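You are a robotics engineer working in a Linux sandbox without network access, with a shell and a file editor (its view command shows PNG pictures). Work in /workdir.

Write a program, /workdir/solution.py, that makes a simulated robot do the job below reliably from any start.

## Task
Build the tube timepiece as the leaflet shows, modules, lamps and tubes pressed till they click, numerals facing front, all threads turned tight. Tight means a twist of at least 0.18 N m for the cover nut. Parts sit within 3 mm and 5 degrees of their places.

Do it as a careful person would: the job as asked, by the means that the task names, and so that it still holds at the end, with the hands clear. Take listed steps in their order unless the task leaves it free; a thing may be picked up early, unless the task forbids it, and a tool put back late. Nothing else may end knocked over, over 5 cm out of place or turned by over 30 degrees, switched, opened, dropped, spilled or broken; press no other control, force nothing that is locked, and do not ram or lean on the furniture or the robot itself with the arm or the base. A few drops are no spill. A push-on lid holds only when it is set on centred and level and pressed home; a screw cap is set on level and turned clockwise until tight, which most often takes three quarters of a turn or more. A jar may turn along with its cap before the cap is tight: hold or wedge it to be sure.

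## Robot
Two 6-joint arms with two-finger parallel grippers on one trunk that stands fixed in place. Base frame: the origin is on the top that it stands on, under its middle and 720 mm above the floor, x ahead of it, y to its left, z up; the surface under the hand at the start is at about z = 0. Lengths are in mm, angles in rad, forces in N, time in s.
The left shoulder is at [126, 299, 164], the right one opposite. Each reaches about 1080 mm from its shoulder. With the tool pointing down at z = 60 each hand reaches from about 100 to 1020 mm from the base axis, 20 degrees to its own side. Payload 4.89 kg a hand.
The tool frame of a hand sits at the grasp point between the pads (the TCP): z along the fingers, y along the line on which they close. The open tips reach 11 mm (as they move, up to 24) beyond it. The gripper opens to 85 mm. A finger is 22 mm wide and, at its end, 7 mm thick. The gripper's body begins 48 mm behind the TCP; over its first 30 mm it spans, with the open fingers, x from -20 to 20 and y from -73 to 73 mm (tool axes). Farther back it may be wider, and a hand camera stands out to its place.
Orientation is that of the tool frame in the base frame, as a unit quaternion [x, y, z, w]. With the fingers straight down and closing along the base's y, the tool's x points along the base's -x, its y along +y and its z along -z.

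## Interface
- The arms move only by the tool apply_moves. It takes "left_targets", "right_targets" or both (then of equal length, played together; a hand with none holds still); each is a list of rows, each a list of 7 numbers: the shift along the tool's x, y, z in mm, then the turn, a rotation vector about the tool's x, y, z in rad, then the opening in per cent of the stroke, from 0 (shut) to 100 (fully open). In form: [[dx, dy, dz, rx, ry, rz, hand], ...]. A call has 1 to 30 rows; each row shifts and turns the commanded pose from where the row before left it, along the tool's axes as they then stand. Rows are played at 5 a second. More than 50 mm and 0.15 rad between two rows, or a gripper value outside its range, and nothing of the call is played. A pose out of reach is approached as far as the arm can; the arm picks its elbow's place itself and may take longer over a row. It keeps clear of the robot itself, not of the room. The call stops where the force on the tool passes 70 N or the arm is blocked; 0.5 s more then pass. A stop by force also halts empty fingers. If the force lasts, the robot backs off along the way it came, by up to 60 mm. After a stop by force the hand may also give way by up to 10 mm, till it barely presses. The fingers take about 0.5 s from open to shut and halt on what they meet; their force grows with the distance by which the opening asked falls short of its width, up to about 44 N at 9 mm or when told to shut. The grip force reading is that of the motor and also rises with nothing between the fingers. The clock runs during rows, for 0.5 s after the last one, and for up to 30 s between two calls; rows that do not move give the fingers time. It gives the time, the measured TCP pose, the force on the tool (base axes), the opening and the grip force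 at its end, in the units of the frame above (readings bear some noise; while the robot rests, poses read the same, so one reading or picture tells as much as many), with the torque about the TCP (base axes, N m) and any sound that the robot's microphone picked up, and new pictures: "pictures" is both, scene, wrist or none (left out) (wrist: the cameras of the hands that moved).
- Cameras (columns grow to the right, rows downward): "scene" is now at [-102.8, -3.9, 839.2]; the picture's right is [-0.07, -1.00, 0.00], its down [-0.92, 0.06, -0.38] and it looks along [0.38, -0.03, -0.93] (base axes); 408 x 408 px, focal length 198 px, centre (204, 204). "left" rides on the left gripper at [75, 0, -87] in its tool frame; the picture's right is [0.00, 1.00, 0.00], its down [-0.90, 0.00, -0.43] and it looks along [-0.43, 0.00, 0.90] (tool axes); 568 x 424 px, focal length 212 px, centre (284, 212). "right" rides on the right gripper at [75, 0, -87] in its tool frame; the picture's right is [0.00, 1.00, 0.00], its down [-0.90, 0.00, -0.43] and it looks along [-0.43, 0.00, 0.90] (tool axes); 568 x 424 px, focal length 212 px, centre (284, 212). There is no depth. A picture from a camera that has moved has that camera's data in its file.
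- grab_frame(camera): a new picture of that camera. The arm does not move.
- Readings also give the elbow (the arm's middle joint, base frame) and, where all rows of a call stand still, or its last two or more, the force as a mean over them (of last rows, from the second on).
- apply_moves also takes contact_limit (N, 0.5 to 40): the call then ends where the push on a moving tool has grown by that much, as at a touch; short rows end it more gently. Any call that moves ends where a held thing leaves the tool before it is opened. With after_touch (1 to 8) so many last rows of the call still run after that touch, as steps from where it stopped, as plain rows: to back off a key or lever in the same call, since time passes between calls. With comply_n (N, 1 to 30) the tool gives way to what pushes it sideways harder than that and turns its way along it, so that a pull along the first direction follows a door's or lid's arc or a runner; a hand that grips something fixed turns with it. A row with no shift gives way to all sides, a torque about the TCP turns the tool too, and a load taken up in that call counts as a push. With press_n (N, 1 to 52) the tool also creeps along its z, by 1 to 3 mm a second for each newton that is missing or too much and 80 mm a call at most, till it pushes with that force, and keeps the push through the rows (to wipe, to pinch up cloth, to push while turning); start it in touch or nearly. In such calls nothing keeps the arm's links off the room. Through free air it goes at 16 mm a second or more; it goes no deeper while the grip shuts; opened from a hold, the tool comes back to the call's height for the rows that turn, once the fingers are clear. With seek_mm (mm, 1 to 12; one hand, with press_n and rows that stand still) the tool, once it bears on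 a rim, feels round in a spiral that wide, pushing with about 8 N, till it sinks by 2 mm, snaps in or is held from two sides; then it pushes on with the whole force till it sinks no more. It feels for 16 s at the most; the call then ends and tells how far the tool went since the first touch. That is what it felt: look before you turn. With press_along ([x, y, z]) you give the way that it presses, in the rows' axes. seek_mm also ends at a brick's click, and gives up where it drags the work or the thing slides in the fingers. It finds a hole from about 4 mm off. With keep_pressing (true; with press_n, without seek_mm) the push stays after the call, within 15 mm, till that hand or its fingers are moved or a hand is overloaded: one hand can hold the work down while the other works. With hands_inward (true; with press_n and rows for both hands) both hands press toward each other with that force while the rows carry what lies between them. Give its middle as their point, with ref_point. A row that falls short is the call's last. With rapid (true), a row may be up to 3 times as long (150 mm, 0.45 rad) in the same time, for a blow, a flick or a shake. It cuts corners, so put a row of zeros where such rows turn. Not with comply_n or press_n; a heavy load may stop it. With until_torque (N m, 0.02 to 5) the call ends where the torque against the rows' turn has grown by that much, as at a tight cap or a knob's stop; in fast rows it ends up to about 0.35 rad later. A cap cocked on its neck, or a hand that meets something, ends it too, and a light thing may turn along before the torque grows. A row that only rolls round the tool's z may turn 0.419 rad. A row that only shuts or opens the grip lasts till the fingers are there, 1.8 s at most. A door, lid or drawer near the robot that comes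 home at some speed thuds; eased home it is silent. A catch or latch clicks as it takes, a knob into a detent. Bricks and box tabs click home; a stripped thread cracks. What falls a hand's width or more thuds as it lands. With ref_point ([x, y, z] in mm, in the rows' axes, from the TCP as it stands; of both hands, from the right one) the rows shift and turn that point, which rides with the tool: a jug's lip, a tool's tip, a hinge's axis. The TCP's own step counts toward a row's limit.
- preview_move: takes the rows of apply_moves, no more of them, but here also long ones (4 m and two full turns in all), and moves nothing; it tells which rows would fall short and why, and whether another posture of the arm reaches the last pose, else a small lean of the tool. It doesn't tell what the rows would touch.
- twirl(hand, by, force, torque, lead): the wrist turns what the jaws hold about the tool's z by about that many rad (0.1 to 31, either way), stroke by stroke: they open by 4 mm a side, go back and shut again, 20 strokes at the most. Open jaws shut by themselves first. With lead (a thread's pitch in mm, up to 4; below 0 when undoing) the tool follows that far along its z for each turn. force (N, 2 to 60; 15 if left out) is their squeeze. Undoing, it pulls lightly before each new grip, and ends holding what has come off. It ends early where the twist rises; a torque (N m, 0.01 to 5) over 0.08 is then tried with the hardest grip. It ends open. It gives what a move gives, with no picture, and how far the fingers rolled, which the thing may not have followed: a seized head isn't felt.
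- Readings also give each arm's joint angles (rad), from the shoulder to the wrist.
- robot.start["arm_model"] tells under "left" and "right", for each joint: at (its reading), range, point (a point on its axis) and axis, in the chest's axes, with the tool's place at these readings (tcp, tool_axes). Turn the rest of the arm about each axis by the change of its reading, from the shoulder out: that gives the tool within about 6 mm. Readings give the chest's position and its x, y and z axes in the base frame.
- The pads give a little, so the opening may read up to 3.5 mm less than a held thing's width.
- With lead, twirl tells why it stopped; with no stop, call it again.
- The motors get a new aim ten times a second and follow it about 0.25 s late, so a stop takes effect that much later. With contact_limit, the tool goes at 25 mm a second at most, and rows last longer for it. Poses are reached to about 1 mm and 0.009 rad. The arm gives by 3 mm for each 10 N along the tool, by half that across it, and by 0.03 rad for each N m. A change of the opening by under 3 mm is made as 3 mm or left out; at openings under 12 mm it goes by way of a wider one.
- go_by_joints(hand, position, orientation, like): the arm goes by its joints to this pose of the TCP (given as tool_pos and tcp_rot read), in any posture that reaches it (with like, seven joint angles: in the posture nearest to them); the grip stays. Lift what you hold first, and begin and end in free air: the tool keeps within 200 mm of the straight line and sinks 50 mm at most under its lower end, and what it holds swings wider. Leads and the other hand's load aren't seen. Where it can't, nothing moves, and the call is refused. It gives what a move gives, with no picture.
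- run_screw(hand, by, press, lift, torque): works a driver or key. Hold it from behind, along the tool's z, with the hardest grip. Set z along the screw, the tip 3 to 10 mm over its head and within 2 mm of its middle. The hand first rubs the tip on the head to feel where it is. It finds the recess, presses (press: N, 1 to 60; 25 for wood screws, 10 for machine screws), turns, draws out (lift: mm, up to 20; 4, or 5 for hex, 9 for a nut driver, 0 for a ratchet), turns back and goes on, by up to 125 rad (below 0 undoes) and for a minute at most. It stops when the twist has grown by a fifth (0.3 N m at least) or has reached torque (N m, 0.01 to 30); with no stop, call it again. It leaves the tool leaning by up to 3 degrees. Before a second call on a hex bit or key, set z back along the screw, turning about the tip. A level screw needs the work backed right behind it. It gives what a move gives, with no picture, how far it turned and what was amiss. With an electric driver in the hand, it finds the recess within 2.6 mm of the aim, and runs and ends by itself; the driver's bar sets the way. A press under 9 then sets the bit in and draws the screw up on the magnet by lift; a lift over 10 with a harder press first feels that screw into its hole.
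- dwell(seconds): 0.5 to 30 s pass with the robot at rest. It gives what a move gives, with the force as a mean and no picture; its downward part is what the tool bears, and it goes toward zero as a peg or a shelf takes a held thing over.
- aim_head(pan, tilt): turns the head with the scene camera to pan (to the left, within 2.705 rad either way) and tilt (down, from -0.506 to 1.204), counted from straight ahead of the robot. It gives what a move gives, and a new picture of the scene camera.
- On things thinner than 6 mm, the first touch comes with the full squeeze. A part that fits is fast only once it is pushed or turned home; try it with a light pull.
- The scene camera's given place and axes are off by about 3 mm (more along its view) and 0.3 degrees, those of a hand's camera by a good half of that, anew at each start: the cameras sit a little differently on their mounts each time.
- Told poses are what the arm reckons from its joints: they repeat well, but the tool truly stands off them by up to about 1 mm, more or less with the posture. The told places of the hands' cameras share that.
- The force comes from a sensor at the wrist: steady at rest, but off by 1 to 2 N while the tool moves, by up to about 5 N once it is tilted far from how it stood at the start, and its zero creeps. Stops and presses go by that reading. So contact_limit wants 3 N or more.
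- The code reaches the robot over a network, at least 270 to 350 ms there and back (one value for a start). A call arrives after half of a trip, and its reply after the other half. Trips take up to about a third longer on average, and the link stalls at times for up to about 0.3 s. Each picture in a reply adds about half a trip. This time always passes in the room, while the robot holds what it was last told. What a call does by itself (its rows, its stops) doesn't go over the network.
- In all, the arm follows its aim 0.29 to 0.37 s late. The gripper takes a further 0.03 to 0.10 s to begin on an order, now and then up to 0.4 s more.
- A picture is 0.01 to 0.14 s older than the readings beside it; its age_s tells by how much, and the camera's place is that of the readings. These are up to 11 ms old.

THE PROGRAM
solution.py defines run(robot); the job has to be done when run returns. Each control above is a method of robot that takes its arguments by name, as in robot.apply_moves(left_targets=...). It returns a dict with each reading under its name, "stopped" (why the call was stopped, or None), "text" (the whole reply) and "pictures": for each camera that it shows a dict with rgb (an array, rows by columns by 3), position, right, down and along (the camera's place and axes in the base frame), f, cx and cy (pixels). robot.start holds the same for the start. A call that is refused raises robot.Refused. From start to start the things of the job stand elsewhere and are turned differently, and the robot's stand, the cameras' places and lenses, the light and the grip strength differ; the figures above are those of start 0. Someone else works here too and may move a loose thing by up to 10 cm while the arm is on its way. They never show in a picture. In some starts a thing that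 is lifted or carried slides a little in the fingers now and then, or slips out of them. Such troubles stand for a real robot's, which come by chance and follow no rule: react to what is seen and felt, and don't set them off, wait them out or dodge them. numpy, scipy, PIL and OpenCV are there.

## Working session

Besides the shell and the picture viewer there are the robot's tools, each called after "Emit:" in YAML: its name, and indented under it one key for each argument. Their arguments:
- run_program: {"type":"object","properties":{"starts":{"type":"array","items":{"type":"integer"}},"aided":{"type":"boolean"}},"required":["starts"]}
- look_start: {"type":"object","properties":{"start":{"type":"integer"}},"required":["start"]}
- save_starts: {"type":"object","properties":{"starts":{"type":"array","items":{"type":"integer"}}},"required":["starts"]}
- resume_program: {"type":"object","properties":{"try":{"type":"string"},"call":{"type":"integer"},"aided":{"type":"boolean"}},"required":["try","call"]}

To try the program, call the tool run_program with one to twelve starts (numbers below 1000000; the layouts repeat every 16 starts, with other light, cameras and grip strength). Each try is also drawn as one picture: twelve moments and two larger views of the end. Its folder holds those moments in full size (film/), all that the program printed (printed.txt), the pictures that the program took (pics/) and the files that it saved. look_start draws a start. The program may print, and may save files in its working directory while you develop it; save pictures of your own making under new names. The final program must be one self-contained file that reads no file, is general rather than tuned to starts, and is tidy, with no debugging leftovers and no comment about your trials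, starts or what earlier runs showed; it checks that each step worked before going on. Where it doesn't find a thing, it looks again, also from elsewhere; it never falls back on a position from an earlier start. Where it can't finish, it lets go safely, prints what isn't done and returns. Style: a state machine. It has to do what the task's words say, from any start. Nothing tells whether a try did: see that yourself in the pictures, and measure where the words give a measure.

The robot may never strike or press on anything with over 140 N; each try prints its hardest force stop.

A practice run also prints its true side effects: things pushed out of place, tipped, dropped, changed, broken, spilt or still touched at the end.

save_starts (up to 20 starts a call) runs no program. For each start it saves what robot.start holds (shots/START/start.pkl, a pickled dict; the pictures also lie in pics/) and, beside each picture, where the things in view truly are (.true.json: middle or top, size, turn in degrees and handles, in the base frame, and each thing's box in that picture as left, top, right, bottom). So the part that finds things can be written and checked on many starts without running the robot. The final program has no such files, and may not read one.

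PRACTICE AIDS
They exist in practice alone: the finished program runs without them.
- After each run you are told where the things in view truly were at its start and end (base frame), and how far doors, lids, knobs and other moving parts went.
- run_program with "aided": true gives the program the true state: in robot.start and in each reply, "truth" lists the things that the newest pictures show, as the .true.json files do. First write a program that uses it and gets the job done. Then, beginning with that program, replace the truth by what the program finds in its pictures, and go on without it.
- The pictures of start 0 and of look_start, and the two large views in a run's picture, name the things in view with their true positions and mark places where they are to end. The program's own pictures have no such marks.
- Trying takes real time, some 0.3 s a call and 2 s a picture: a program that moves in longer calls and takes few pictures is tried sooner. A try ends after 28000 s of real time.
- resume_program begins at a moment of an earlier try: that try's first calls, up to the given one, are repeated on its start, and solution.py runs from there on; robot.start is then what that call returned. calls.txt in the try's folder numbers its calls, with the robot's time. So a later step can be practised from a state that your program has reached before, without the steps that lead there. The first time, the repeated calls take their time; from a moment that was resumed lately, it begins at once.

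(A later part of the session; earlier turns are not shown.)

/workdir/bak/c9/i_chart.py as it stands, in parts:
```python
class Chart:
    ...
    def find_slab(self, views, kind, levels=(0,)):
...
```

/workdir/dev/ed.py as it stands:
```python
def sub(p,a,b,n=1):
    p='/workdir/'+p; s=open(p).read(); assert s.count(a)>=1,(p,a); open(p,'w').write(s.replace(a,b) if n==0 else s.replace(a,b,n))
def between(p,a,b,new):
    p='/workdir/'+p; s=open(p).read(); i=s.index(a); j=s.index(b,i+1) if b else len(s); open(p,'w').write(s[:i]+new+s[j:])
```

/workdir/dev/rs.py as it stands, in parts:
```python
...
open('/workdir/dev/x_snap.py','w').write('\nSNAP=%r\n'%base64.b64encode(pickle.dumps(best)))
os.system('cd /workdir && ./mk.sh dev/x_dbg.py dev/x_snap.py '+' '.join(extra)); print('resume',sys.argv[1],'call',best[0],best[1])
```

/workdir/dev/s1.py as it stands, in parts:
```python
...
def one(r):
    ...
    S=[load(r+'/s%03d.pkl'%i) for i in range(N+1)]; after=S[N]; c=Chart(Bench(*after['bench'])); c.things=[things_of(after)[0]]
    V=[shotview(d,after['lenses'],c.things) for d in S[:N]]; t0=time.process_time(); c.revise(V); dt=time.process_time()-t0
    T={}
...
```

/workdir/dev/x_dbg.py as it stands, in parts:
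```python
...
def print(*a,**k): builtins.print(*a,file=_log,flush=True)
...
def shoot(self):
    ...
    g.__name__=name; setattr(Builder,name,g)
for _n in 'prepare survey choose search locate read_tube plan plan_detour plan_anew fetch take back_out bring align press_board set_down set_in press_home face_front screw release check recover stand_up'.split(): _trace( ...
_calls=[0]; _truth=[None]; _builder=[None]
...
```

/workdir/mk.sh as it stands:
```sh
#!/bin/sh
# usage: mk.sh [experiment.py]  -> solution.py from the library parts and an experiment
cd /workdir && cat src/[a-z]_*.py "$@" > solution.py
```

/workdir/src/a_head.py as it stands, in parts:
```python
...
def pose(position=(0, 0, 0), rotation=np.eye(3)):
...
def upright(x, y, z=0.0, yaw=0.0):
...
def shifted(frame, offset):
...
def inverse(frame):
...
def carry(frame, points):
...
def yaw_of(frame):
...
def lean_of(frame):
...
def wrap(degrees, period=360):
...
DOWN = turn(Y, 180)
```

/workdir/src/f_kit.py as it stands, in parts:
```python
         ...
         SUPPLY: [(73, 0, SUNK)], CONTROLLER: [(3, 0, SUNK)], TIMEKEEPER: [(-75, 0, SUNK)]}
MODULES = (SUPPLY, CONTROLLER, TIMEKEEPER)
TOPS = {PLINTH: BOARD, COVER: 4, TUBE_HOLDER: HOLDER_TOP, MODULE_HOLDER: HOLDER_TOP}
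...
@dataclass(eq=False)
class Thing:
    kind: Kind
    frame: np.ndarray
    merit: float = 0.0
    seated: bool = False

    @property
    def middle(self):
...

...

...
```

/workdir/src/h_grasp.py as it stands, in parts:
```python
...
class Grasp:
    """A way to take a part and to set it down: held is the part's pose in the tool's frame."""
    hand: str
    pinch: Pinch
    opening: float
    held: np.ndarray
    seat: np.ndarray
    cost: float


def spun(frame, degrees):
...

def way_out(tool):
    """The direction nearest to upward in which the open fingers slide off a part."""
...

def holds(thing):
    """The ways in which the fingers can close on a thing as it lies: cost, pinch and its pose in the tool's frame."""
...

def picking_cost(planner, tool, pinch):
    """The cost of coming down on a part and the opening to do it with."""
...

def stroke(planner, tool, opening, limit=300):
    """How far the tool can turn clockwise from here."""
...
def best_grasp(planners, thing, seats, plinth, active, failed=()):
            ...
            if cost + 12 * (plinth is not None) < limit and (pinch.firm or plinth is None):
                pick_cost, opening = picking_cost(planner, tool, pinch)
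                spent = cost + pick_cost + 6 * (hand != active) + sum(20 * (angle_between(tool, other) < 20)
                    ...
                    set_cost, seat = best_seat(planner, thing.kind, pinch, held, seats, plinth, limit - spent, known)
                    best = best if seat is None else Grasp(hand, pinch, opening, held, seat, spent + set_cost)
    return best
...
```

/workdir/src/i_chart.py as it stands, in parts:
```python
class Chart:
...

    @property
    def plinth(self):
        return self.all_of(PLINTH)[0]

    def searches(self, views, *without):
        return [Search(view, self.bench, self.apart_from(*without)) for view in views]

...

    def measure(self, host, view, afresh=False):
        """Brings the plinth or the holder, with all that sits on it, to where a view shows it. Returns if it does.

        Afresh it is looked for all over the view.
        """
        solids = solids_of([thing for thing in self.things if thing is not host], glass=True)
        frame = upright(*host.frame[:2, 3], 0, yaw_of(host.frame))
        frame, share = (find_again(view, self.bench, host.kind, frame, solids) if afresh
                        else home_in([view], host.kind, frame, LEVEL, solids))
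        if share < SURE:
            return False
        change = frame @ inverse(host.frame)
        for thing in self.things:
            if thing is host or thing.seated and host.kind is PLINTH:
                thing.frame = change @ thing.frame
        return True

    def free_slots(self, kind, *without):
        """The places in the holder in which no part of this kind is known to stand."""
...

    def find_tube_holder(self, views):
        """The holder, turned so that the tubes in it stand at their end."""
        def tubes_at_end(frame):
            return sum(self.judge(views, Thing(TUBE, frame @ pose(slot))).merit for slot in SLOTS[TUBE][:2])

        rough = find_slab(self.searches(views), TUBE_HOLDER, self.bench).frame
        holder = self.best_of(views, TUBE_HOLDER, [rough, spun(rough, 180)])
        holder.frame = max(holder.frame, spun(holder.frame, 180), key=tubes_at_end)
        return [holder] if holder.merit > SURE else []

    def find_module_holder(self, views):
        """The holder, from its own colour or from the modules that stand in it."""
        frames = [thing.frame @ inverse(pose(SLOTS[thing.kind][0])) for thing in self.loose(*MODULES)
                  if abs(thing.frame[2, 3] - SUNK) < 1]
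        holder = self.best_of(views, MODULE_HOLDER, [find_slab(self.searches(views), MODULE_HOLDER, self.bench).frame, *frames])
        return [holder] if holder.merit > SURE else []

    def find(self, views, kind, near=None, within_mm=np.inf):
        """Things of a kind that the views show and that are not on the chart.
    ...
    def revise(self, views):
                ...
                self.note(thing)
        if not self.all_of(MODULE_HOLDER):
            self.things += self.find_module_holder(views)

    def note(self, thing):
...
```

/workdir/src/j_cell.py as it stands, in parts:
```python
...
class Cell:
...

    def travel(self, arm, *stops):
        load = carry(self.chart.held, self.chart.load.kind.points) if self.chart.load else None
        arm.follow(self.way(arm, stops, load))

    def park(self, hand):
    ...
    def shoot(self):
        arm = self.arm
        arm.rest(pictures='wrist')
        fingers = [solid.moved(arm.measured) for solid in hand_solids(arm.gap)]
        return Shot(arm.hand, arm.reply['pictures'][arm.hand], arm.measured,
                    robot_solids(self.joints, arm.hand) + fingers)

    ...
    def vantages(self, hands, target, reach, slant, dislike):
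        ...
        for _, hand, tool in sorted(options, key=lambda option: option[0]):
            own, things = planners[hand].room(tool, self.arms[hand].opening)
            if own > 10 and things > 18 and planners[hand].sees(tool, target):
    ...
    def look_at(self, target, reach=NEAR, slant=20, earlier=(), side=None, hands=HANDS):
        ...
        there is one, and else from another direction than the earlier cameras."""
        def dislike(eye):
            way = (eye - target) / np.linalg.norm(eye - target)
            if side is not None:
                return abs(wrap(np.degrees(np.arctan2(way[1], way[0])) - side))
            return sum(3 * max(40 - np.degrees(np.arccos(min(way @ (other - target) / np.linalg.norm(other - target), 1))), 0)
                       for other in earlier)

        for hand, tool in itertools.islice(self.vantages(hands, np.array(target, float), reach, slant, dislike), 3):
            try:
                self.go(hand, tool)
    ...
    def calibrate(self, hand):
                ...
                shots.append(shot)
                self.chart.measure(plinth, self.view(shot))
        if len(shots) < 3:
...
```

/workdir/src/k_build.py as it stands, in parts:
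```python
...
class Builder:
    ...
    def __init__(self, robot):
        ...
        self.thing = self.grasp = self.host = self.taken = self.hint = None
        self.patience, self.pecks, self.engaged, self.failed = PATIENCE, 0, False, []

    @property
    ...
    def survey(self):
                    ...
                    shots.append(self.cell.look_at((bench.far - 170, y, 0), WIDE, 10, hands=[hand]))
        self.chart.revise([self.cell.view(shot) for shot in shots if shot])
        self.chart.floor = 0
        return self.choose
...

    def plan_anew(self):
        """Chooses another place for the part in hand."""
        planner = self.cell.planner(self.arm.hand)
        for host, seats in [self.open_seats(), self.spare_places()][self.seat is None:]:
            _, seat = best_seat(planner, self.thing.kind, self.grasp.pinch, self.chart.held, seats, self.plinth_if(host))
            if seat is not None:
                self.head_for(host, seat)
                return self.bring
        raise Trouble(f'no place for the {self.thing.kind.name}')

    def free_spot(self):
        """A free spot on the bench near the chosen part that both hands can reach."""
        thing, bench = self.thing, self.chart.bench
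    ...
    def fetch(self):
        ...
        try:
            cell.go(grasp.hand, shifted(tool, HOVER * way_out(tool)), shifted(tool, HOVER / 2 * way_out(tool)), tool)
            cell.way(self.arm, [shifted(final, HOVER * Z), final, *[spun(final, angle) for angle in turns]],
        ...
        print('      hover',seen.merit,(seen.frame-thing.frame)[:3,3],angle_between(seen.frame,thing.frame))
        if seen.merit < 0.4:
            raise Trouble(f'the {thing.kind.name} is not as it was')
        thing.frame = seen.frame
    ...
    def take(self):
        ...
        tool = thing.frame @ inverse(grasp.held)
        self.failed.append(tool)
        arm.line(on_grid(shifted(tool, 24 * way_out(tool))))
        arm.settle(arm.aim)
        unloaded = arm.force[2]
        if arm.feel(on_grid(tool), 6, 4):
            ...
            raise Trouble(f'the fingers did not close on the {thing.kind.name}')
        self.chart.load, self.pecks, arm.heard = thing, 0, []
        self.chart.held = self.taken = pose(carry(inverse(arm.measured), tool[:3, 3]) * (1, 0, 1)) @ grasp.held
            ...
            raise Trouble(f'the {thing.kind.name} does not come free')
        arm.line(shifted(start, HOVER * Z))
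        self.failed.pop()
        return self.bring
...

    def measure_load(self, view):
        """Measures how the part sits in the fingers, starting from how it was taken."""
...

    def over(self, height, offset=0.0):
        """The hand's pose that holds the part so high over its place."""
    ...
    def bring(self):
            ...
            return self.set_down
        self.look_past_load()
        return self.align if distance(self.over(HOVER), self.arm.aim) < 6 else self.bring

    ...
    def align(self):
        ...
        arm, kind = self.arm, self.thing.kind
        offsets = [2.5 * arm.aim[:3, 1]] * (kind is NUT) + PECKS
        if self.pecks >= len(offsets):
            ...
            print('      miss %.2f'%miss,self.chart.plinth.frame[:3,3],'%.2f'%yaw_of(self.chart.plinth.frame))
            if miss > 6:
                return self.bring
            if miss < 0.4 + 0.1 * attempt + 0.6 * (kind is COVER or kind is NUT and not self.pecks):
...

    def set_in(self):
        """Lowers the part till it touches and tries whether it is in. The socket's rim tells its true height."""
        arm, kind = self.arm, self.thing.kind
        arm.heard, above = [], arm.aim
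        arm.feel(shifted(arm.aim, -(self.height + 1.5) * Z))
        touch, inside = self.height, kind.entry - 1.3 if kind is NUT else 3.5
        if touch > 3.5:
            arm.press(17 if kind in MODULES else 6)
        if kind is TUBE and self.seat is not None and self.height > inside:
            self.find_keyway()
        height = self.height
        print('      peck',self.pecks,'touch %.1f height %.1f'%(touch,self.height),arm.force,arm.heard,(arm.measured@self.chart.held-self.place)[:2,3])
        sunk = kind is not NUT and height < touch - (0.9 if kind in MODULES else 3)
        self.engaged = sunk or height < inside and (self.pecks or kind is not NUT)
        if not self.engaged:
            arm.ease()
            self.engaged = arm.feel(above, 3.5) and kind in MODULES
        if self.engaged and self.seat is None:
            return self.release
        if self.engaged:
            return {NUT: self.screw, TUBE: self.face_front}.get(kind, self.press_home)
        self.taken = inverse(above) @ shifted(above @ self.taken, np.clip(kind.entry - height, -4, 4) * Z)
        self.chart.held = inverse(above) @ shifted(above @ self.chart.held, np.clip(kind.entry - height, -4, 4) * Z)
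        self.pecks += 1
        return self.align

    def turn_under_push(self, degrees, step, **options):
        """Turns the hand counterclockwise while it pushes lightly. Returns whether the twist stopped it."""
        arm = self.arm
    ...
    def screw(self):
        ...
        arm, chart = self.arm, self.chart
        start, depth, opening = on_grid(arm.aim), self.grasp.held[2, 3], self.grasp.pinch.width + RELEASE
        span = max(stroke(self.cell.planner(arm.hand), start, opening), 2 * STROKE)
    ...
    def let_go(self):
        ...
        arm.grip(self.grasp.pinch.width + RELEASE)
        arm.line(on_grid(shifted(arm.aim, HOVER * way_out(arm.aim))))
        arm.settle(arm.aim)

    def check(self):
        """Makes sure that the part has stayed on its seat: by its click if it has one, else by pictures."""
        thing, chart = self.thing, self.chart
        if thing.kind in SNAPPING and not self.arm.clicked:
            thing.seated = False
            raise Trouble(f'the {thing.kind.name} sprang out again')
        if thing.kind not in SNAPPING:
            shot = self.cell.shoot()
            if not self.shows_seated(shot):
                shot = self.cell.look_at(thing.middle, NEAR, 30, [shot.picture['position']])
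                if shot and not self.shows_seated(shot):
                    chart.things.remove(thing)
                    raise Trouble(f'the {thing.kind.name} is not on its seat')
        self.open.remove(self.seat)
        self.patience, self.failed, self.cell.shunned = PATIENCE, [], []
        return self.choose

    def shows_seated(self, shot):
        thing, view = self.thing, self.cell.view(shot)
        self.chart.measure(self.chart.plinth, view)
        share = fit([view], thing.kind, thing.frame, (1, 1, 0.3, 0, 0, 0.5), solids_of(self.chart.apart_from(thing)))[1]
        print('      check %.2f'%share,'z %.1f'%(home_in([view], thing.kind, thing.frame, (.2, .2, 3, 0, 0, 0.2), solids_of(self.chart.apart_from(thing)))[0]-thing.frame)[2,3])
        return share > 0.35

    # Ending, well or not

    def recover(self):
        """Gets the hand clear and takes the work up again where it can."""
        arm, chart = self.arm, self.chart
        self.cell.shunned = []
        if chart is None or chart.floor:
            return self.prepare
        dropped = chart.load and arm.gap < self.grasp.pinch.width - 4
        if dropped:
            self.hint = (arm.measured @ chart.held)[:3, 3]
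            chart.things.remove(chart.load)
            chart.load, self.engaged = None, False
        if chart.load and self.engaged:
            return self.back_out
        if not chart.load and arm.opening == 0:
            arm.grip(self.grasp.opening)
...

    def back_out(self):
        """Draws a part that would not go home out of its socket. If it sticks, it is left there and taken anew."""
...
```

```bash
cd /workdir && cat > /tmp/e1.py <<'EOF'
exec(open('/workdir/dev/ed.py').read())
# --- kit
sub('src/f_kit.py',"MODULES = (SUPPLY,","""FULL_HOLDER = replace(TUBE_HOLDER, solids=TUBE_HOLDER.solids + [solid for slot in SLOTS[TUBE]
                                                                for solid in TUBE.at(pose(slot))])
MODULES = (SUPPLY,""")
sub('src/f_kit.py',"""class Thing:
    kind: Kind""","""class Thing:
    \"\"\"A thing on the bench. Merit tells how well it fits the pictures; touched, that it may have slid since.\"\"\"
    kind: Kind""")
sub('src/f_kit.py',"    seated: bool = False\n","    seated: bool = False\n    touched: bool = False\n")
# --- chart
between('src/i_chart.py','    def measure(','    def free_slots','''    def measure(self, host, view, afresh=False):
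        """Brings the plinth or the holder, with all that sits on it, to where a view shows it, if it shows well.

        Afresh it is looked for all over the view.
        """
        solids = solids_of([thing for thing in self.things if thing is not host], glass=True)
        frame = upright(*host.frame[:2, 3], 0, yaw_of(host.frame))
        frame, share = (find_again(view, self.bench, host.kind, frame, solids) if afresh
                        else home_in([view], host.kind, frame, LEVEL, solids))
        print('      host %.2f'%share,(frame-host.frame)[:3,3],'%.1f'%wrap(yaw_of(frame)-yaw_of(host.frame)),'afresh'*afresh)
        if share > SURE:
            change, host.touched = frame @ inverse(host.frame), False
            for thing in self.things:
                if thing is host or thing.seated and host.kind is PLINTH:
                    thing.frame = change @ thing.frame

''')
between('src/i_chart.py','    def find_tube_holder','    def find(self','''    def find_tube_holder(self, views):
        """The holder, as it stands with all tubes in it."""
        rough = find_slab(self.searches(views), TUBE_HOLDER, self.bench).frame
        holder = self.best_of(views, FULL_HOLDER, [rough, spun(rough, 180)])
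        return [replace(holder, kind=TUBE_HOLDER)] if holder.merit > SURE else []

    def find_module_holder(self, views):
        """The holder, from the modules that stand in it, or else from its own colour."""
        frames = [thing.frame @ inverse(pose(SLOTS[thing.kind][0])) for thing in self.loose(*MODULES)
                  if abs(thing.frame[2, 3] - SUNK) < 1 and lean_of(thing.frame) < 5]
        holder = self.best_of(views, MODULE_HOLDER,
                              frames or [find_slab(self.searches(views), MODULE_HOLDER, self.bench).frame])
        return [holder] if frames or holder.merit > 0.55 else []

''')
sub('src/i_chart.py','''        if not self.all_of(MODULE_HOLDER):
            self.things += self.find_module_holder(views)
''','')
# --- cell
sub('src/j_cell.py','''    def travel(self, arm, *stops):
        load = carry(self.chart.held, self.chart.load.kind.points) if self.chart.load else None
        arm.follow(self.way(arm, stops, load))
''','''    def travel(self, arm, *stops):
        arm.follow(self.way(arm, stops, self.chart.load_points))
''')
sub('src/i_chart.py','''    def searches(self''','''    @property
    def load_points(self):
        """Points that fill the part in hand, in the tool's frame; None if the hand is empty."""
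        return carry(self.held, self.load.kind.points) if self.load else None

    def searches(self''')
sub('src/j_cell.py','''        arm.rest(pictures='wrist')
''','''        arm.rest(pictures='wrist')
        if self.chart.load:
            self.chart.load.frame = arm.measured @ self.chart.held
''')
sub('src/j_cell.py',"planners[hand].room(tool, self.arms[hand].opening)","planners[hand].room(tool, self.arms[hand].opening, self.chart.load_points)")
between('src/j_cell.py','        def dislike(eye)','            try:\n                self.go','''        def dislike(eye):
            ways = [(other - target) / np.linalg.norm(other - target) for other in (eye, *earlier)]
            if side is not None:
                return abs(wrap(np.degrees(np.arctan2(ways[0][1], ways[0][0])) - side))
            return sum(3 * max(40 - np.degrees(np.arccos(min(ways[0] @ way, 1))), 0) for way in ways[1:])

        hands = [self.arm.hand] if self.chart.load else hands
        for hand, tool in itertools.islice(self.vantages(hands, np.array(target, float), reach, slant, dislike), 3):
''')
sub('src/j_cell.py',"self.chart.measure(plinth, self.view(shot))","self.chart.measure(plinth, self.view(shot), afresh=True)")
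# --- builder
K='src/k_build.py'
sub(K,"        self.patience, self.pecks, self.engaged, self.failed = PATIENCE, 0, False, []\n","        self.patience, self.pecks, self.setbacks, self.engaged, self.failed = PATIENCE, 0, 0, False, []\n")
sub(K,'''        self.chart.revise([self.cell.view(shot) for shot in shots if shot])
''','''        views = [self.cell.view(shot) for shot in shots if shot]
        self.chart.revise(views)
        self.chart.things += self.chart.find_module_holder(views)
''')
between(K,'    def plan_anew','    def free_spot','''    def plan_anew(self):
        """Chooses another place for the part in hand. After two setbacks with this hold, it is a spare place."""
        planner, pinch = self.cell.planner(self.arm.hand), self.grasp.pinch
        for host, seats in [self.open_seats(), self.spare_places()][self.seat is None or self.setbacks > 1:]:
            _, seat = best_seat(planner, self.thing.kind, pinch, self.chart.held, seats, self.plinth_if(host))
            if seat is not None:
                self.head_for(host, seat)
                self.pecks = 0
                return self.bring
        raise Trouble(f'no place for the {self.thing.kind.name}')

''')
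sub(K,'''        if seen.merit < 0.4:
            raise''','''        self.failed.append(tool)
        if seen.merit < 0.4:
            self.chart.things.remove(thing)
            raise''')
sub(K,'''        self.failed.append(tool)
        arm.line(on_grid(shifted(tool, 24''','''        arm.line(on_grid(shifted(tool, 24''')
sub(K,"self.chart.load, self.pecks, arm.heard = thing, 0, []","self.chart.load, self.pecks, self.setbacks, arm.heard = thing, 0, 0, []")
between(K,'    def measure_load','    def over(','''    def look_past_load(self, from_afar=False):
        """Measures the part in hand, and the plinth or holder that is to take it, in one picture."""
        chart, thing, view = self.chart, self.thing, self.cell.view(self.cell.shoot())
        tool = self.arm.measured
        pivot = pose(carry(tool @ self.taken, self.grasp.pinch.point), tool[:3, :3])
        thing.frame, share = find_held(view, thing.kind, tool @ self.taken, pivot, from_afar)
        overlap = Search(view, chart.bench, []).overlap(thing.kind, thing.frame)
        print('      load %.2f %.2f'%(share,overlap),(inverse(tool)@thing.frame-self.taken)[:3,3],np.degrees(Rotation.from_matrix((inverse(tool)@thing.frame@inverse(self.taken))[:3,:3]).as_rotvec()).round(1),'gap',self.arm.gap)
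        if max(share, overlap) < 0.25:
            raise Trouble(f'the {thing.kind.name} does not show in the fingers')
        chart.held = inverse(tool) @ thing.frame
        self.taken = chart.held if from_afar else self.taken
        chart.measure(self.host, view)

''')
sub(K,'''        self.look_past_load()
        return self.align if distance''','''        self.look_past_load(from_afar=True)
        if self.host.touched:
            return self.review
        return self.align if distance''')
sub(K,"offsets = [2.5 * arm.aim[:3, 1]]","offsets = [4 * arm.aim[:3, 1]]")
sub(K,"            if miss > 6:\n","            if miss > 6 or self.host.touched:\n")
between(K,'    def set_in(self)','    def turn_under_push','''    def set_in(self):
        """Lowers the part till it touches and tries whether it is in. The socket's rim tells its true height."""
        arm, chart, kind = self.arm, self.chart, self.thing.kind
        arm.heard, above, self.host.touched = [], arm.aim, True
        arm.feel(shifted(arm.aim, -(self.height + 1.5) * Z))
        touch, inside, in_earnest = self.height, kind.entry - 1.3 if kind is NUT else 3.5, self.pecks or kind is not NUT
        if in_earnest and touch > 3.5:
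            arm.press(17 if kind in MODULES else 6)
        if kind is TUBE and self.seat is not None and self.height > inside:
            self.find_keyway()
        height = self.height
        print('      peck',self.pecks,'touch %.1f height %.1f'%(touch,self.height),arm.force,arm.heard,(arm.measured@self.chart.held-self.place)[:2,3])
        sunk = kind is not NUT and height < touch - (0.9 if kind in MODULES else 3)
        self.engaged = bool(in_earnest and (sunk or height < inside))
        if not self.engaged:
            arm.ease()
            self.engaged = arm.feel(above, 3.5) and kind in MODULES
        if self.engaged and self.seat is None:
            return self.release
        if self.engaged:
            return {NUT: self.screw, TUBE: self.face_front}.get(kind, self.press_home)
        if self.seat is not None:
            rise = np.clip(kind.entry - height, -2.5, 2.5) * above[2, :3]
            self.taken, chart.held = shifted(self.taken, rise), shifted(chart.held, rise)
        self.pecks += 1
        return self.align if self.pecks % 4 else self.bring

''')
sub(K,"        start, depth, opening = on_grid(arm.aim)","        chart.plinth.touched = True\n        start, depth, opening = on_grid(arm.aim)")
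between(K,'    def check(self)','    def back_out','''    def check(self):
        """Makes sure that the part has stayed on its seat: by its click if it has one, else by pictures."""
        thing = self.thing
        if not (self.arm.clicked if thing.kind in SNAPPING else self.shows_seated()):
            thing.seated = False
            raise Trouble(f'the {thing.kind.name} is not on its seat')
        self.open.remove(self.seat)
        self.patience, self.failed, self.cell.shunned = PATIENCE, [], []
        return self.choose

    def shows_seated(self):
        """Whether a look from the plinth's front or back shows the part just where it belongs."""
        chart, thing, plinth = self.chart, self.thing, self.chart.plinth
        for side in (-90, 90):
            shot = self.cell.look_at((2 * thing.middle + plinth.middle) / 3, NEAR, 32, side=yaw_of(plinth.frame) + side)
            if shot:
                view = self.cell.view(shot)
                chart.measure(plinth, view, afresh=True)
                solids = solids_of(chart.apart_from(thing))
                _, share = fit([view], thing.kind, thing.frame, (0.7, 0.7, 0.3, 0, 0, 0.3), solids)
                print('      check %.2f'%share,'z %.1f'%(home_in([view], thing.kind, thing.frame, (.2, .2, 3, 0, 0, 0.2), solids)[0]-thing.frame)[2,3])
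                if share > (0.55 if thing.kind is COVER else SURE):
                    return True
        return False

    # Ending, well or not

    def recover(self):
        """Gets the hand clear and takes the work up again where it can."""
        arm, chart = self.arm, self.chart
        self.cell.shunned, self.setbacks = [], self.setbacks + 1
        if chart is None or chart.floor:
            return self.prepare
        if chart.load and arm.gap < self.grasp.pinch.width - 4:
            self.forget_load()
        if chart.load and self.engaged:
            return self.back_out
        if not chart.load and arm.opening == 0:
            arm.grip(self.grasp.opening)
        if arm.aim[2, 3] < 130:
            arm.feel(on_grid(shifted(arm.aim, 45 * Z)), 10, 4)
        arm.settle(on_grid(arm.aim))
        return self.lay_aside if chart.load and self.setbacks > 3 else self.review

    def forget_load(self):
        """Takes the part off the chart, to be looked for round where the hand has lost it."""
        self.hint = (self.arm.measured @ self.chart.held)[:3, 3]
        self.chart.things.remove(self.thing)
        self.chart.load, self.engaged = None, False

    def review(self):
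        """Looks at the plinth, or the holder that is being worked on, to learn whether it has been pushed."""
        chart, eyes = self.chart, []
        host = self.host if chart.load and self.host else chart.plinth
        host.touched = True
        while host.touched and len(eyes) < 3 and (shot := self.cell.look_at(host.middle, 220, 20, eyes)):
            eyes.append(shot.picture['position'])
            chart.measure(host, self.cell.view(shot), afresh=True)
        if host.touched:
            raise Trouble(f'the {host.kind.name} does not show')
        if chart.load:
            return self.plan_anew if self.setbacks > 1 and self.seat is not None else self.bring
        return self.choose if self.thing in chart.things else self.search

    def lay_aside(self):
        """Puts a part that sits badly in the fingers down on the mat, to find and take it anew."""
        self.carry_away()
        self.hint = (self.arm.measured @ self.chart.held)[:3, 3]
        self.put_down()
        self.chart.things.remove(self.thing)
        return self.search

''')
sub('dev/x_dbg.py',"check recover stand_up","check recover review lay_aside stand_up")
sub('dev/s1.py',"c.revise(V); dt","c.revise(V); c.things+=c.find_module_holder(V); dt")
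EOF
python3 /tmp/e1.py && ./mk.sh dev/x_dbg.py && python3 -c "import solution" && rm -f log.txt states.pkl raw.pkl && time python3 dev/s1.py
```

```text
040_start16 17s miss [] tubes>=0.59 | tube hol 999.0/1 m0.78; cover 1.0/-0 m0.70; cover re 999.0/2 m0.00; lamp 50.6/-1 m0.75; module h 999.0/2 m0.68
040_start17 16s miss [] tubes>=0.60 | tube hol 0.9/0 m0.78; cover 0.7/-0 m0.77; module h 1.2/-0 m0.74
040_start18 15s miss [] tubes>=0.58 | tube hol 999.0/0 m0.81; cover 1.6/-0 m0.64; module h 1.7/-0 m0.67
040_start19 18s miss [] tubes>=0.62 | tube hol 999.0/-17 m0.80; cover 1.3/0 m0.73; module h 999.0/-0 m0.00
040_start20 17s miss [] tubes>=0.57 | tube hol 0.1/-0 m0.80; cover 0.2/-0 m0.69; module h 1.2/-0 m0.65
040_start22 15s miss ['tube', 'tube'] tubes>=0.51 | tube hol 2.3/0 m0.68; cover 0.4/-0 m0.67; module h 999.0/2 m0.00
040_start23 16s miss [] tubes>=0.52 | tube hol 0.8/-0 m0.76; cover 1.8/-0 m0.70; module h 1.2/-0 m0.00
040_start25 17s miss [] tubes>=0.53 | tube hol 1.0/-0 m0.71; cover 1.3/0 m0.75; supply m 5.0/8 m0.54; controll 12.6/-3 m0.52; module h 8.8/-0 m0.57
040_start27 25s miss [] tubes>=0.57 | tube hol 2.7/0 m0.71; cover 0.3/-0 m0.71; supply m 5.2/1 m0.92; nut 4.1/-4 m0.62; module h 999.0/0 m0.62
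040_start28 18s miss [] tubes>=0.65 | tube hol 0.6/-0 m0.78; cover 0.7/0 m0.63; module h 4.3/-0 m0.55
040_start29 16s miss [] tubes>=0.59 | tube hol 0.6/1 m0.79; cover 0.9/0 m0.69; module h 0.5/1 m0.00
040_start30 25s miss ['tube'] tubes>=0.47 | tube hol 999.0/0 m0.70; cover 0.9/-0 m0.67; module h 999.0/-0 m0.62
045_start18 15s miss [] tubes>=0.72 | tube hol 999.0/-0 m0.82; cover 1.1/-1 m0.73; module h 5.1/-0 m0.63
045_start20 17s miss [] tubes>=0.52 | tube hol 1.1/-0 m0.76; cover 0.3/-0 m0.72; module h 1.4/-0 m0.61
045_start22 17s miss [] tubes>=0.50 | tube hol 0.4/-1 m0.80; cover 0.4/-0 m0.70; module h 999.0/3 m0.67
045_start24 15s miss [] tubes>=0.51 | tube hol 2.0/0 m0.70; cover 1.3/0 m0.76; module h 4.7/1 m0.56
045_start26 17s miss [] tubes>=0.74 | tube hol 999.0/25 m0.85; cover 1.7/0 m0.70; module h 27.0/-0 m0.60
045_start27 17s miss [] tubes>=0.48 | tube hol 1.0/-0 m0.75; cover 1.1/-0 m0.70; supply m 4.8/0 m0.89; module h 999.0/-0 m0.62
045_start28 16s miss [] tubes>=0.65 | tube hol 0.3/-0 m0.81; cover 2.1/0 m0.65; module h 3.2/-1 m0.58
045_start29 18s miss [] tubes>=0.46 | tube hol 1.3/1 m0.69; cover 0.7/0 m0.74; module h 0.9/0 m0.00
045_start30 29s miss [] tubes>=0.51 | tube hol 999.0/0 m0.76; cover 1.1/-1 m0.67; module h 999.0/-0 m0.66
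045_start31 18s miss [] tubes>=0.52 | tube hol 1.2/-0 m0.79; cover 0.7/-1 m0.76; module h 2.3/-1 m0.70
real	3m39.928s
user	6m33.996s
sys	0m2.507s
```

```bash
cd /workdir && cat > /tmp/e2.py <<'EOF'
exec(open('/workdir/dev/ed.py').read())
between('src/i_chart.py','    def find_tube_holder','    def find(self','''    def find_tube_holder(self, views):
        """The holder and its tubes. Each place counts as filled until a closer look shows otherwise."""
        rough = find_slab(self.searches(views), TUBE_HOLDER, self.bench).frame
        full = self.best_of(views, FULL_HOLDER, [rough, spun(rough, 180)])
        tubes = [Thing(TUBE, full.frame @ pose(slot)) for slot in SLOTS[TUBE]]
        return [replace(full, kind=TUBE_HOLDER), *tubes] if full.merit > SURE else []

    def find_module_holder(self, views):
        """The holder, from the modules that stand in it, or else from its own colour."""
        holders = [self.judge(views, Thing(MODULE_HOLDER, thing.frame @ inverse(pose(SLOTS[thing.kind][0]))))
                   for thing in self.loose(*MODULES) if abs(thing.frame[2, 3] - SUNK) < 1 and lean_of(thing.frame) < 5]
        if holders:
            return [max(holders, key=lambda holder: holder.merit)]
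        holder = self.best_of(views, MODULE_HOLDER, [find_slab(self.searches(views), MODULE_HOLDER, self.bench).frame])
        return [holder] if holder.merit > 0.55 else []

''')
EOF
python3 /tmp/e2.py; cat dev/p2.py | head -30; grep -n "balk\|^\[plan\|^\[locate" runs/045_start26/log.txt | sed -n 7,40p | cut -c1-170
```

```text
exec(open('/workdir/dev/c3.py').read())
import time
class FakeArm:
    def __init__(s,h): s.hand=h; s.joints=PARKED; s.aim=forward(h,PARKED)[0]; s.opening=40
def builder(bench,things,open_from=0):
    b=object.__new__(Builder); c=b.cell=object.__new__(Cell); c.arms={h:FakeArm(h) for h in HANDS}; c.arm=c.arms['right']; c.parked={'left'}; c.shunned=[]
    c.chart=Chart(bench); c.chart.floor=0; c.chart.things=things; b.open=list(range(open_from,16)); b.failed=[]; b.grasp=None; b.patience=300
    return b
def tell(b):
    t0=time.time(); th=b.thing; st=b.plan
    try:
        while st!=b.fetch: st=st()
    except Trouble as e: return str(e)
    G=b.grasp; T=th.frame@inverse(G.held); S=b.place@inverse(G.held); P=b.cell.planner(G.hand,th)
    r=P.route(shifted(T,HOVER*way_out(T)),shifted(S,HOVER*Z),G.opening,carry(G.held,th.kind.points))
    return '%s seat %s cost %.0f lean %.0f/%.0f tip %.0f z %.1f pinch %s bite %s own %.0f/%.0f route %s %.1fs'%(G.hand,b.seat,G.cost,lean_of(T@DOWN),lean_of(S@DOWN),lean_of(b.place),b.place[2,3],(G.pinch.point[2],G.pinch.floor),(carry(G.held,G.pinch.point)-(0,0,tip_reach(G.pinch.width))).round(1)[::2],P.room(T,G.opening)[0],P.room(S,G.opening)[0],r and len(r),time.time()-t0)
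if __name__=='__main__':
  for s,kind,first in ((20,LAMP,9),(27,LAMP,8),(29,SPACER,4)):
    D=shots('040_start%d'%s); d=[d for d in D if not d['load']][-1]
    b=builder(Bench(*d['bench']),things_of(d),first)
    for th in b.chart.loose(kind):
        b.thing=th; print(s,th.kind.name,th.frame[:3,3],lean_of(th.frame).round(),tell(b))
118:[locate] t 373.3 call 199 cpu 0.7 spacer [140.61 486.     0.  ] y0 t0 m0.87
119:[plan] t 373.3 call 199 cpu 0.7 left seat 4 cost 158 lean 42/42 open 26
120:      balk left refused [150.42 507.2   69.5 ] [-1.42 -0.34  2.59  1.6   1.81  2.85] [-0. 35.]
121:      balk left refused [147. 492.  83.] [-1.26 -0.36  2.58  1.54  1.88  2.78] [-9. 47.]
122:[plan] t 373.3 call 201 cpu 0.9 left seat 4 cost 163 lean 42/42 open 26
123:      balk left refused [149. 491.  83.] [-1.09 -0.36  2.59  1.57  1.94  2.7 ] [-9. 47.]
124:[plan] t 373.3 call 202 cpu 0.8 left seat 3 cost 163 lean 42/42 open 26
125:      balk left refused [149. 491.  83.] [-1.09 -0.36  2.59  1.57  1.94 -0.45] [-9. 47.]
126:[plan] t 373.3 call 203 cpu 0.7 left seat 3 cost 164 lean 48/48 open 26
127:      balk left refused [150.61 505.03  81.14] [-1.22 -0.24  2.53  1.55  1.9  -0.05] [-0. 43.]
128:      balk left refused [149. 494.  82.] [-1.22 -0.23  2.54  1.52  1.89 -0.3 ] [-7. 47.]
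129:[plan] t 373.3 call 205 cpu 0.7 left seat 4 cost 164 lean 48/48 open 26
130:      balk left refused [149. 494.  82.] [-1.22 -0.23  2.54  1.52  1.89  2.84] [-7. 47.]
131:[plan] t 373.3 call 206 cpu 0.7 left seat 3 cost 169 lean 48/48 open 26
132:      balk left refused [150. 492.  82.] [-1.06 -0.24  2.55  1.55  1.96 -0.37] [-9. 47.]
133:[plan] t 373.3 call 207 cpu 0.7 left seat 4 cost 169 lean 48/48 open 26
134:      balk left refused [150. 492.  82.] [-1.06 -0.24  2.55  1.55  1.96  2.77] [-9. 47.]
135:[plan] t 373.3 call 208 cpu 0.7 left seat 3 cost 185 lean 48/48 open 26
136:      balk left refused [146.05 519.89  79.56] [-1.36 -0.25  2.53  1.57  1.87  0.3 ] [ 2. 43.]
137:      balk left refused [136.14 523.53  87.04] [-1.49 -0.29  2.53  1.52  1.85  0.13] [ 1. 51.]
138:      balk left refused [146. 496.  82.] [-1.4  -0.25  2.54  1.49  1.83 -0.24] [-12.  47.]
139:[plan] t 373.3 call 211 cpu 0.7 left seat 4 cost 185 lean 48/48 open 26
140:      balk left refused [148.46 504.78  73.33] [-1.46 -0.27  2.56  1.55  1.8   2.9 ] [-11.  38.]
141:      balk left refused [146. 496.  82.] [-1.4  -0.25  2.54  1.49  1.83  2.9 ] [-15.  47.]
142:[plan] t 373.3 call 213 cpu 0.7 left seat 3 cost 190 lean 48/48 open 26
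143:      balk left refused [152. 489.  82.] [-0.89 -0.25  2.57  1.58  2.02 -0.45] [-13.  47.]
144:[plan] t 373.3 call 214 cpu 0.6 left seat 4 cost 191 lean 48/48 open 26
145:      balk left refused [152. 489.  82.] [-0.89 -0.25  2.57  1.58  2.02  2.69] [-13.  47.]
146:[plan] t 373.3 call 215 cpu 0.5 left seat 4 cost 191 lean 48/48 open 26
147:[plan_detour] t 373.3 call 215 cpu 1.0 left seat None cost 173 lean 55/55 open 26
148:      balk left refused [151.73 505.57  77.54] [-1.19 -0.11  2.49  1.52  1.91  0.01] [-5. 40.]
149:      balk left refused [150. 495.  79.] [-1.19 -0.09  2.5   1.48  1.9  -0.24] [-7. 45.]
150:[plan_detour] t 373.3 call 217 cpu 1.0 left seat None cost 178 lean 55/55 open 26
151:      balk left refused [152. 492.  79.] [-1.02 -0.1   2.5   1.51  1.97 -0.3 ] [-8. 45.]
```

```bash
cd /workdir && cat > /tmp/e3.py <<'EOF'
exec(open('/workdir/dev/ed.py').read())
H='src/h_grasp.py'; K='src/k_build.py'
sub(H,'''    """A way to take a part and to set it down: held is the part's pose in the tool's frame."""
    hand: str
    pinch: Pinch
    opening: float
''','''    """A way to take a part and to set it down: held is the part's pose in the tool's frame.

    The hand comes from above or, if slanted, along its fingers.
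    """
    hand: str
    pinch: Pinch
    opening: float
    slanted: bool
''')
between(H,'def way_out','def holds','''def backed(tool, length, slanted=False):
    """The hand's pose when its open fingers have slid off a part: as near to upward as may be, or straight back."""
    way = -tool[:3, 2] if slanted else Z - tool[2, 1] * tool[:3, 1]
    return shifted(tool, length * way / np.linalg.norm(way))


''')
between(H,'def picking_cost','def stroke','''def picking_cost(planner, thing, tool, pinch):
    """The cost of coming down on a part, the opening to do it with, and whether to come slanted."""
    best = np.inf, 0, False
    for slanted, (spare, cost) in itertools.product((False, True), ((13, 0), (8, 8))):
        cost += 4 * slanted
        if cost < best[0] and (not slanted or thing.bottom < 2 and lean_of(tool @ DOWN) > 15):
            tools = [backed(tool, length, slanted) for length in (0, 5, 14, 30, HOVER)]
            cost += shortage(planner, tools, pinch.width + spare, (0.6, 2, 2.5, 3, 5))
            best = min(best, (cost, pinch.width + spare, slanted))
    return best


''')
sub(H,"pick_cost, opening = picking_cost(planner, tool, pinch)","pick_cost, *approach = picking_cost(planner, thing, tool, pinch)")
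sub(H,"Grasp(hand, pinch, opening, held","Grasp(hand, pinch, *approach, held")
sub(K,"cell.go(grasp.hand, shifted(tool, HOVER * way_out(tool)), shifted(tool, HOVER / 2 * way_out(tool)), tool)","cell.go(grasp.hand, *[backed(tool, length, grasp.slanted) for length in (HOVER, HOVER / 2, 0)])")
sub(K,"on_grid(shifted(tool, 24 * way_out(tool)))","on_grid(backed(tool, 24, grasp.slanted))")
sub(K,"        arm.line(shifted(start, HOVER * Z))\n","        arm.line(backed(arm.aim, HOVER, True) if grasp.slanted else shifted(start, HOVER * Z))\n")
sub(K,"on_grid(shifted(arm.aim, HOVER * way_out(arm.aim)))","on_grid(backed(arm.aim, HOVER))")
sub('dev/p2.py',"shifted(T,HOVER*way_out(T))","backed(T,HOVER,G.slanted)")
sub('dev/p2.py',"return '%s seat %s","return 'SL '*G.slanted+'%s seat %s")
sub('dev/p2.py',"b.patience=300","b.patience=300; b.setbacks=0")
EOF
python3 /tmp/e3.py; grep -n way_out src/*.py dev/x_dbg.py; (python3 dev/p4.py 10 8 1 3 5 > /tmp/p4a.txt &  python3 dev/p4.py 7 11 12 13 15 > /tmp/p4b.txt; wait); cut -c1-170 /tmp/p4a.txt /tmp/p4b.txt
```

```text
== 10
  spacer [141. 485.] SL left seat 4 cost 156 lean 36/36 tip 0 z 27.6 pinch (7, 2) bite [ 7. -3.] own -9/24 route 23 1.4s
  nut [179. 445.] right seat None cost 54 lean 12/12 tip 0 z 0.0 pinch (9.5, 2.5) bite [ 3.  -5.5] own -2/54 route 26 2.6s
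== 8
  nut [ 148. -372.] SL right seat None cost 157 lean 36/36 tip 0 z 0.0 pinch (9.5, 2.5) bite [ 6. -5.] own -13/47 route 8 3.0s
== 1
== 3
== 5
== 7
== 11
  lamp [341. 147.] right seat None cost 121 lean 36/54 tip 0 z 7.0 pinch (24, 6) bite [-7. -3.] own 12/37 route 17 1.0s
== 12
== 13
  nut [ 190. -373.] left seat 7 cost 69 lean 0/0 tip 0 z 43.6 pinch (9.5, 2.5) bite [ 0. -7.] own -4/20 route 39 1.9s
== 15
  nut [ 231. -496.] left seat None cost 37 lean 6/6 tip 0 z 0.0 pinch (9.5, 2.5) bite [ 1. -6.] own 6/53 route 18 3.2s
```

```bash
cd /workdir && ./mk.sh dev/x_dbg.py && python3 -m pyflakes solution.py 2>/dev/null | head; cp -r src bak/c10a
```

```text
(no output)
```

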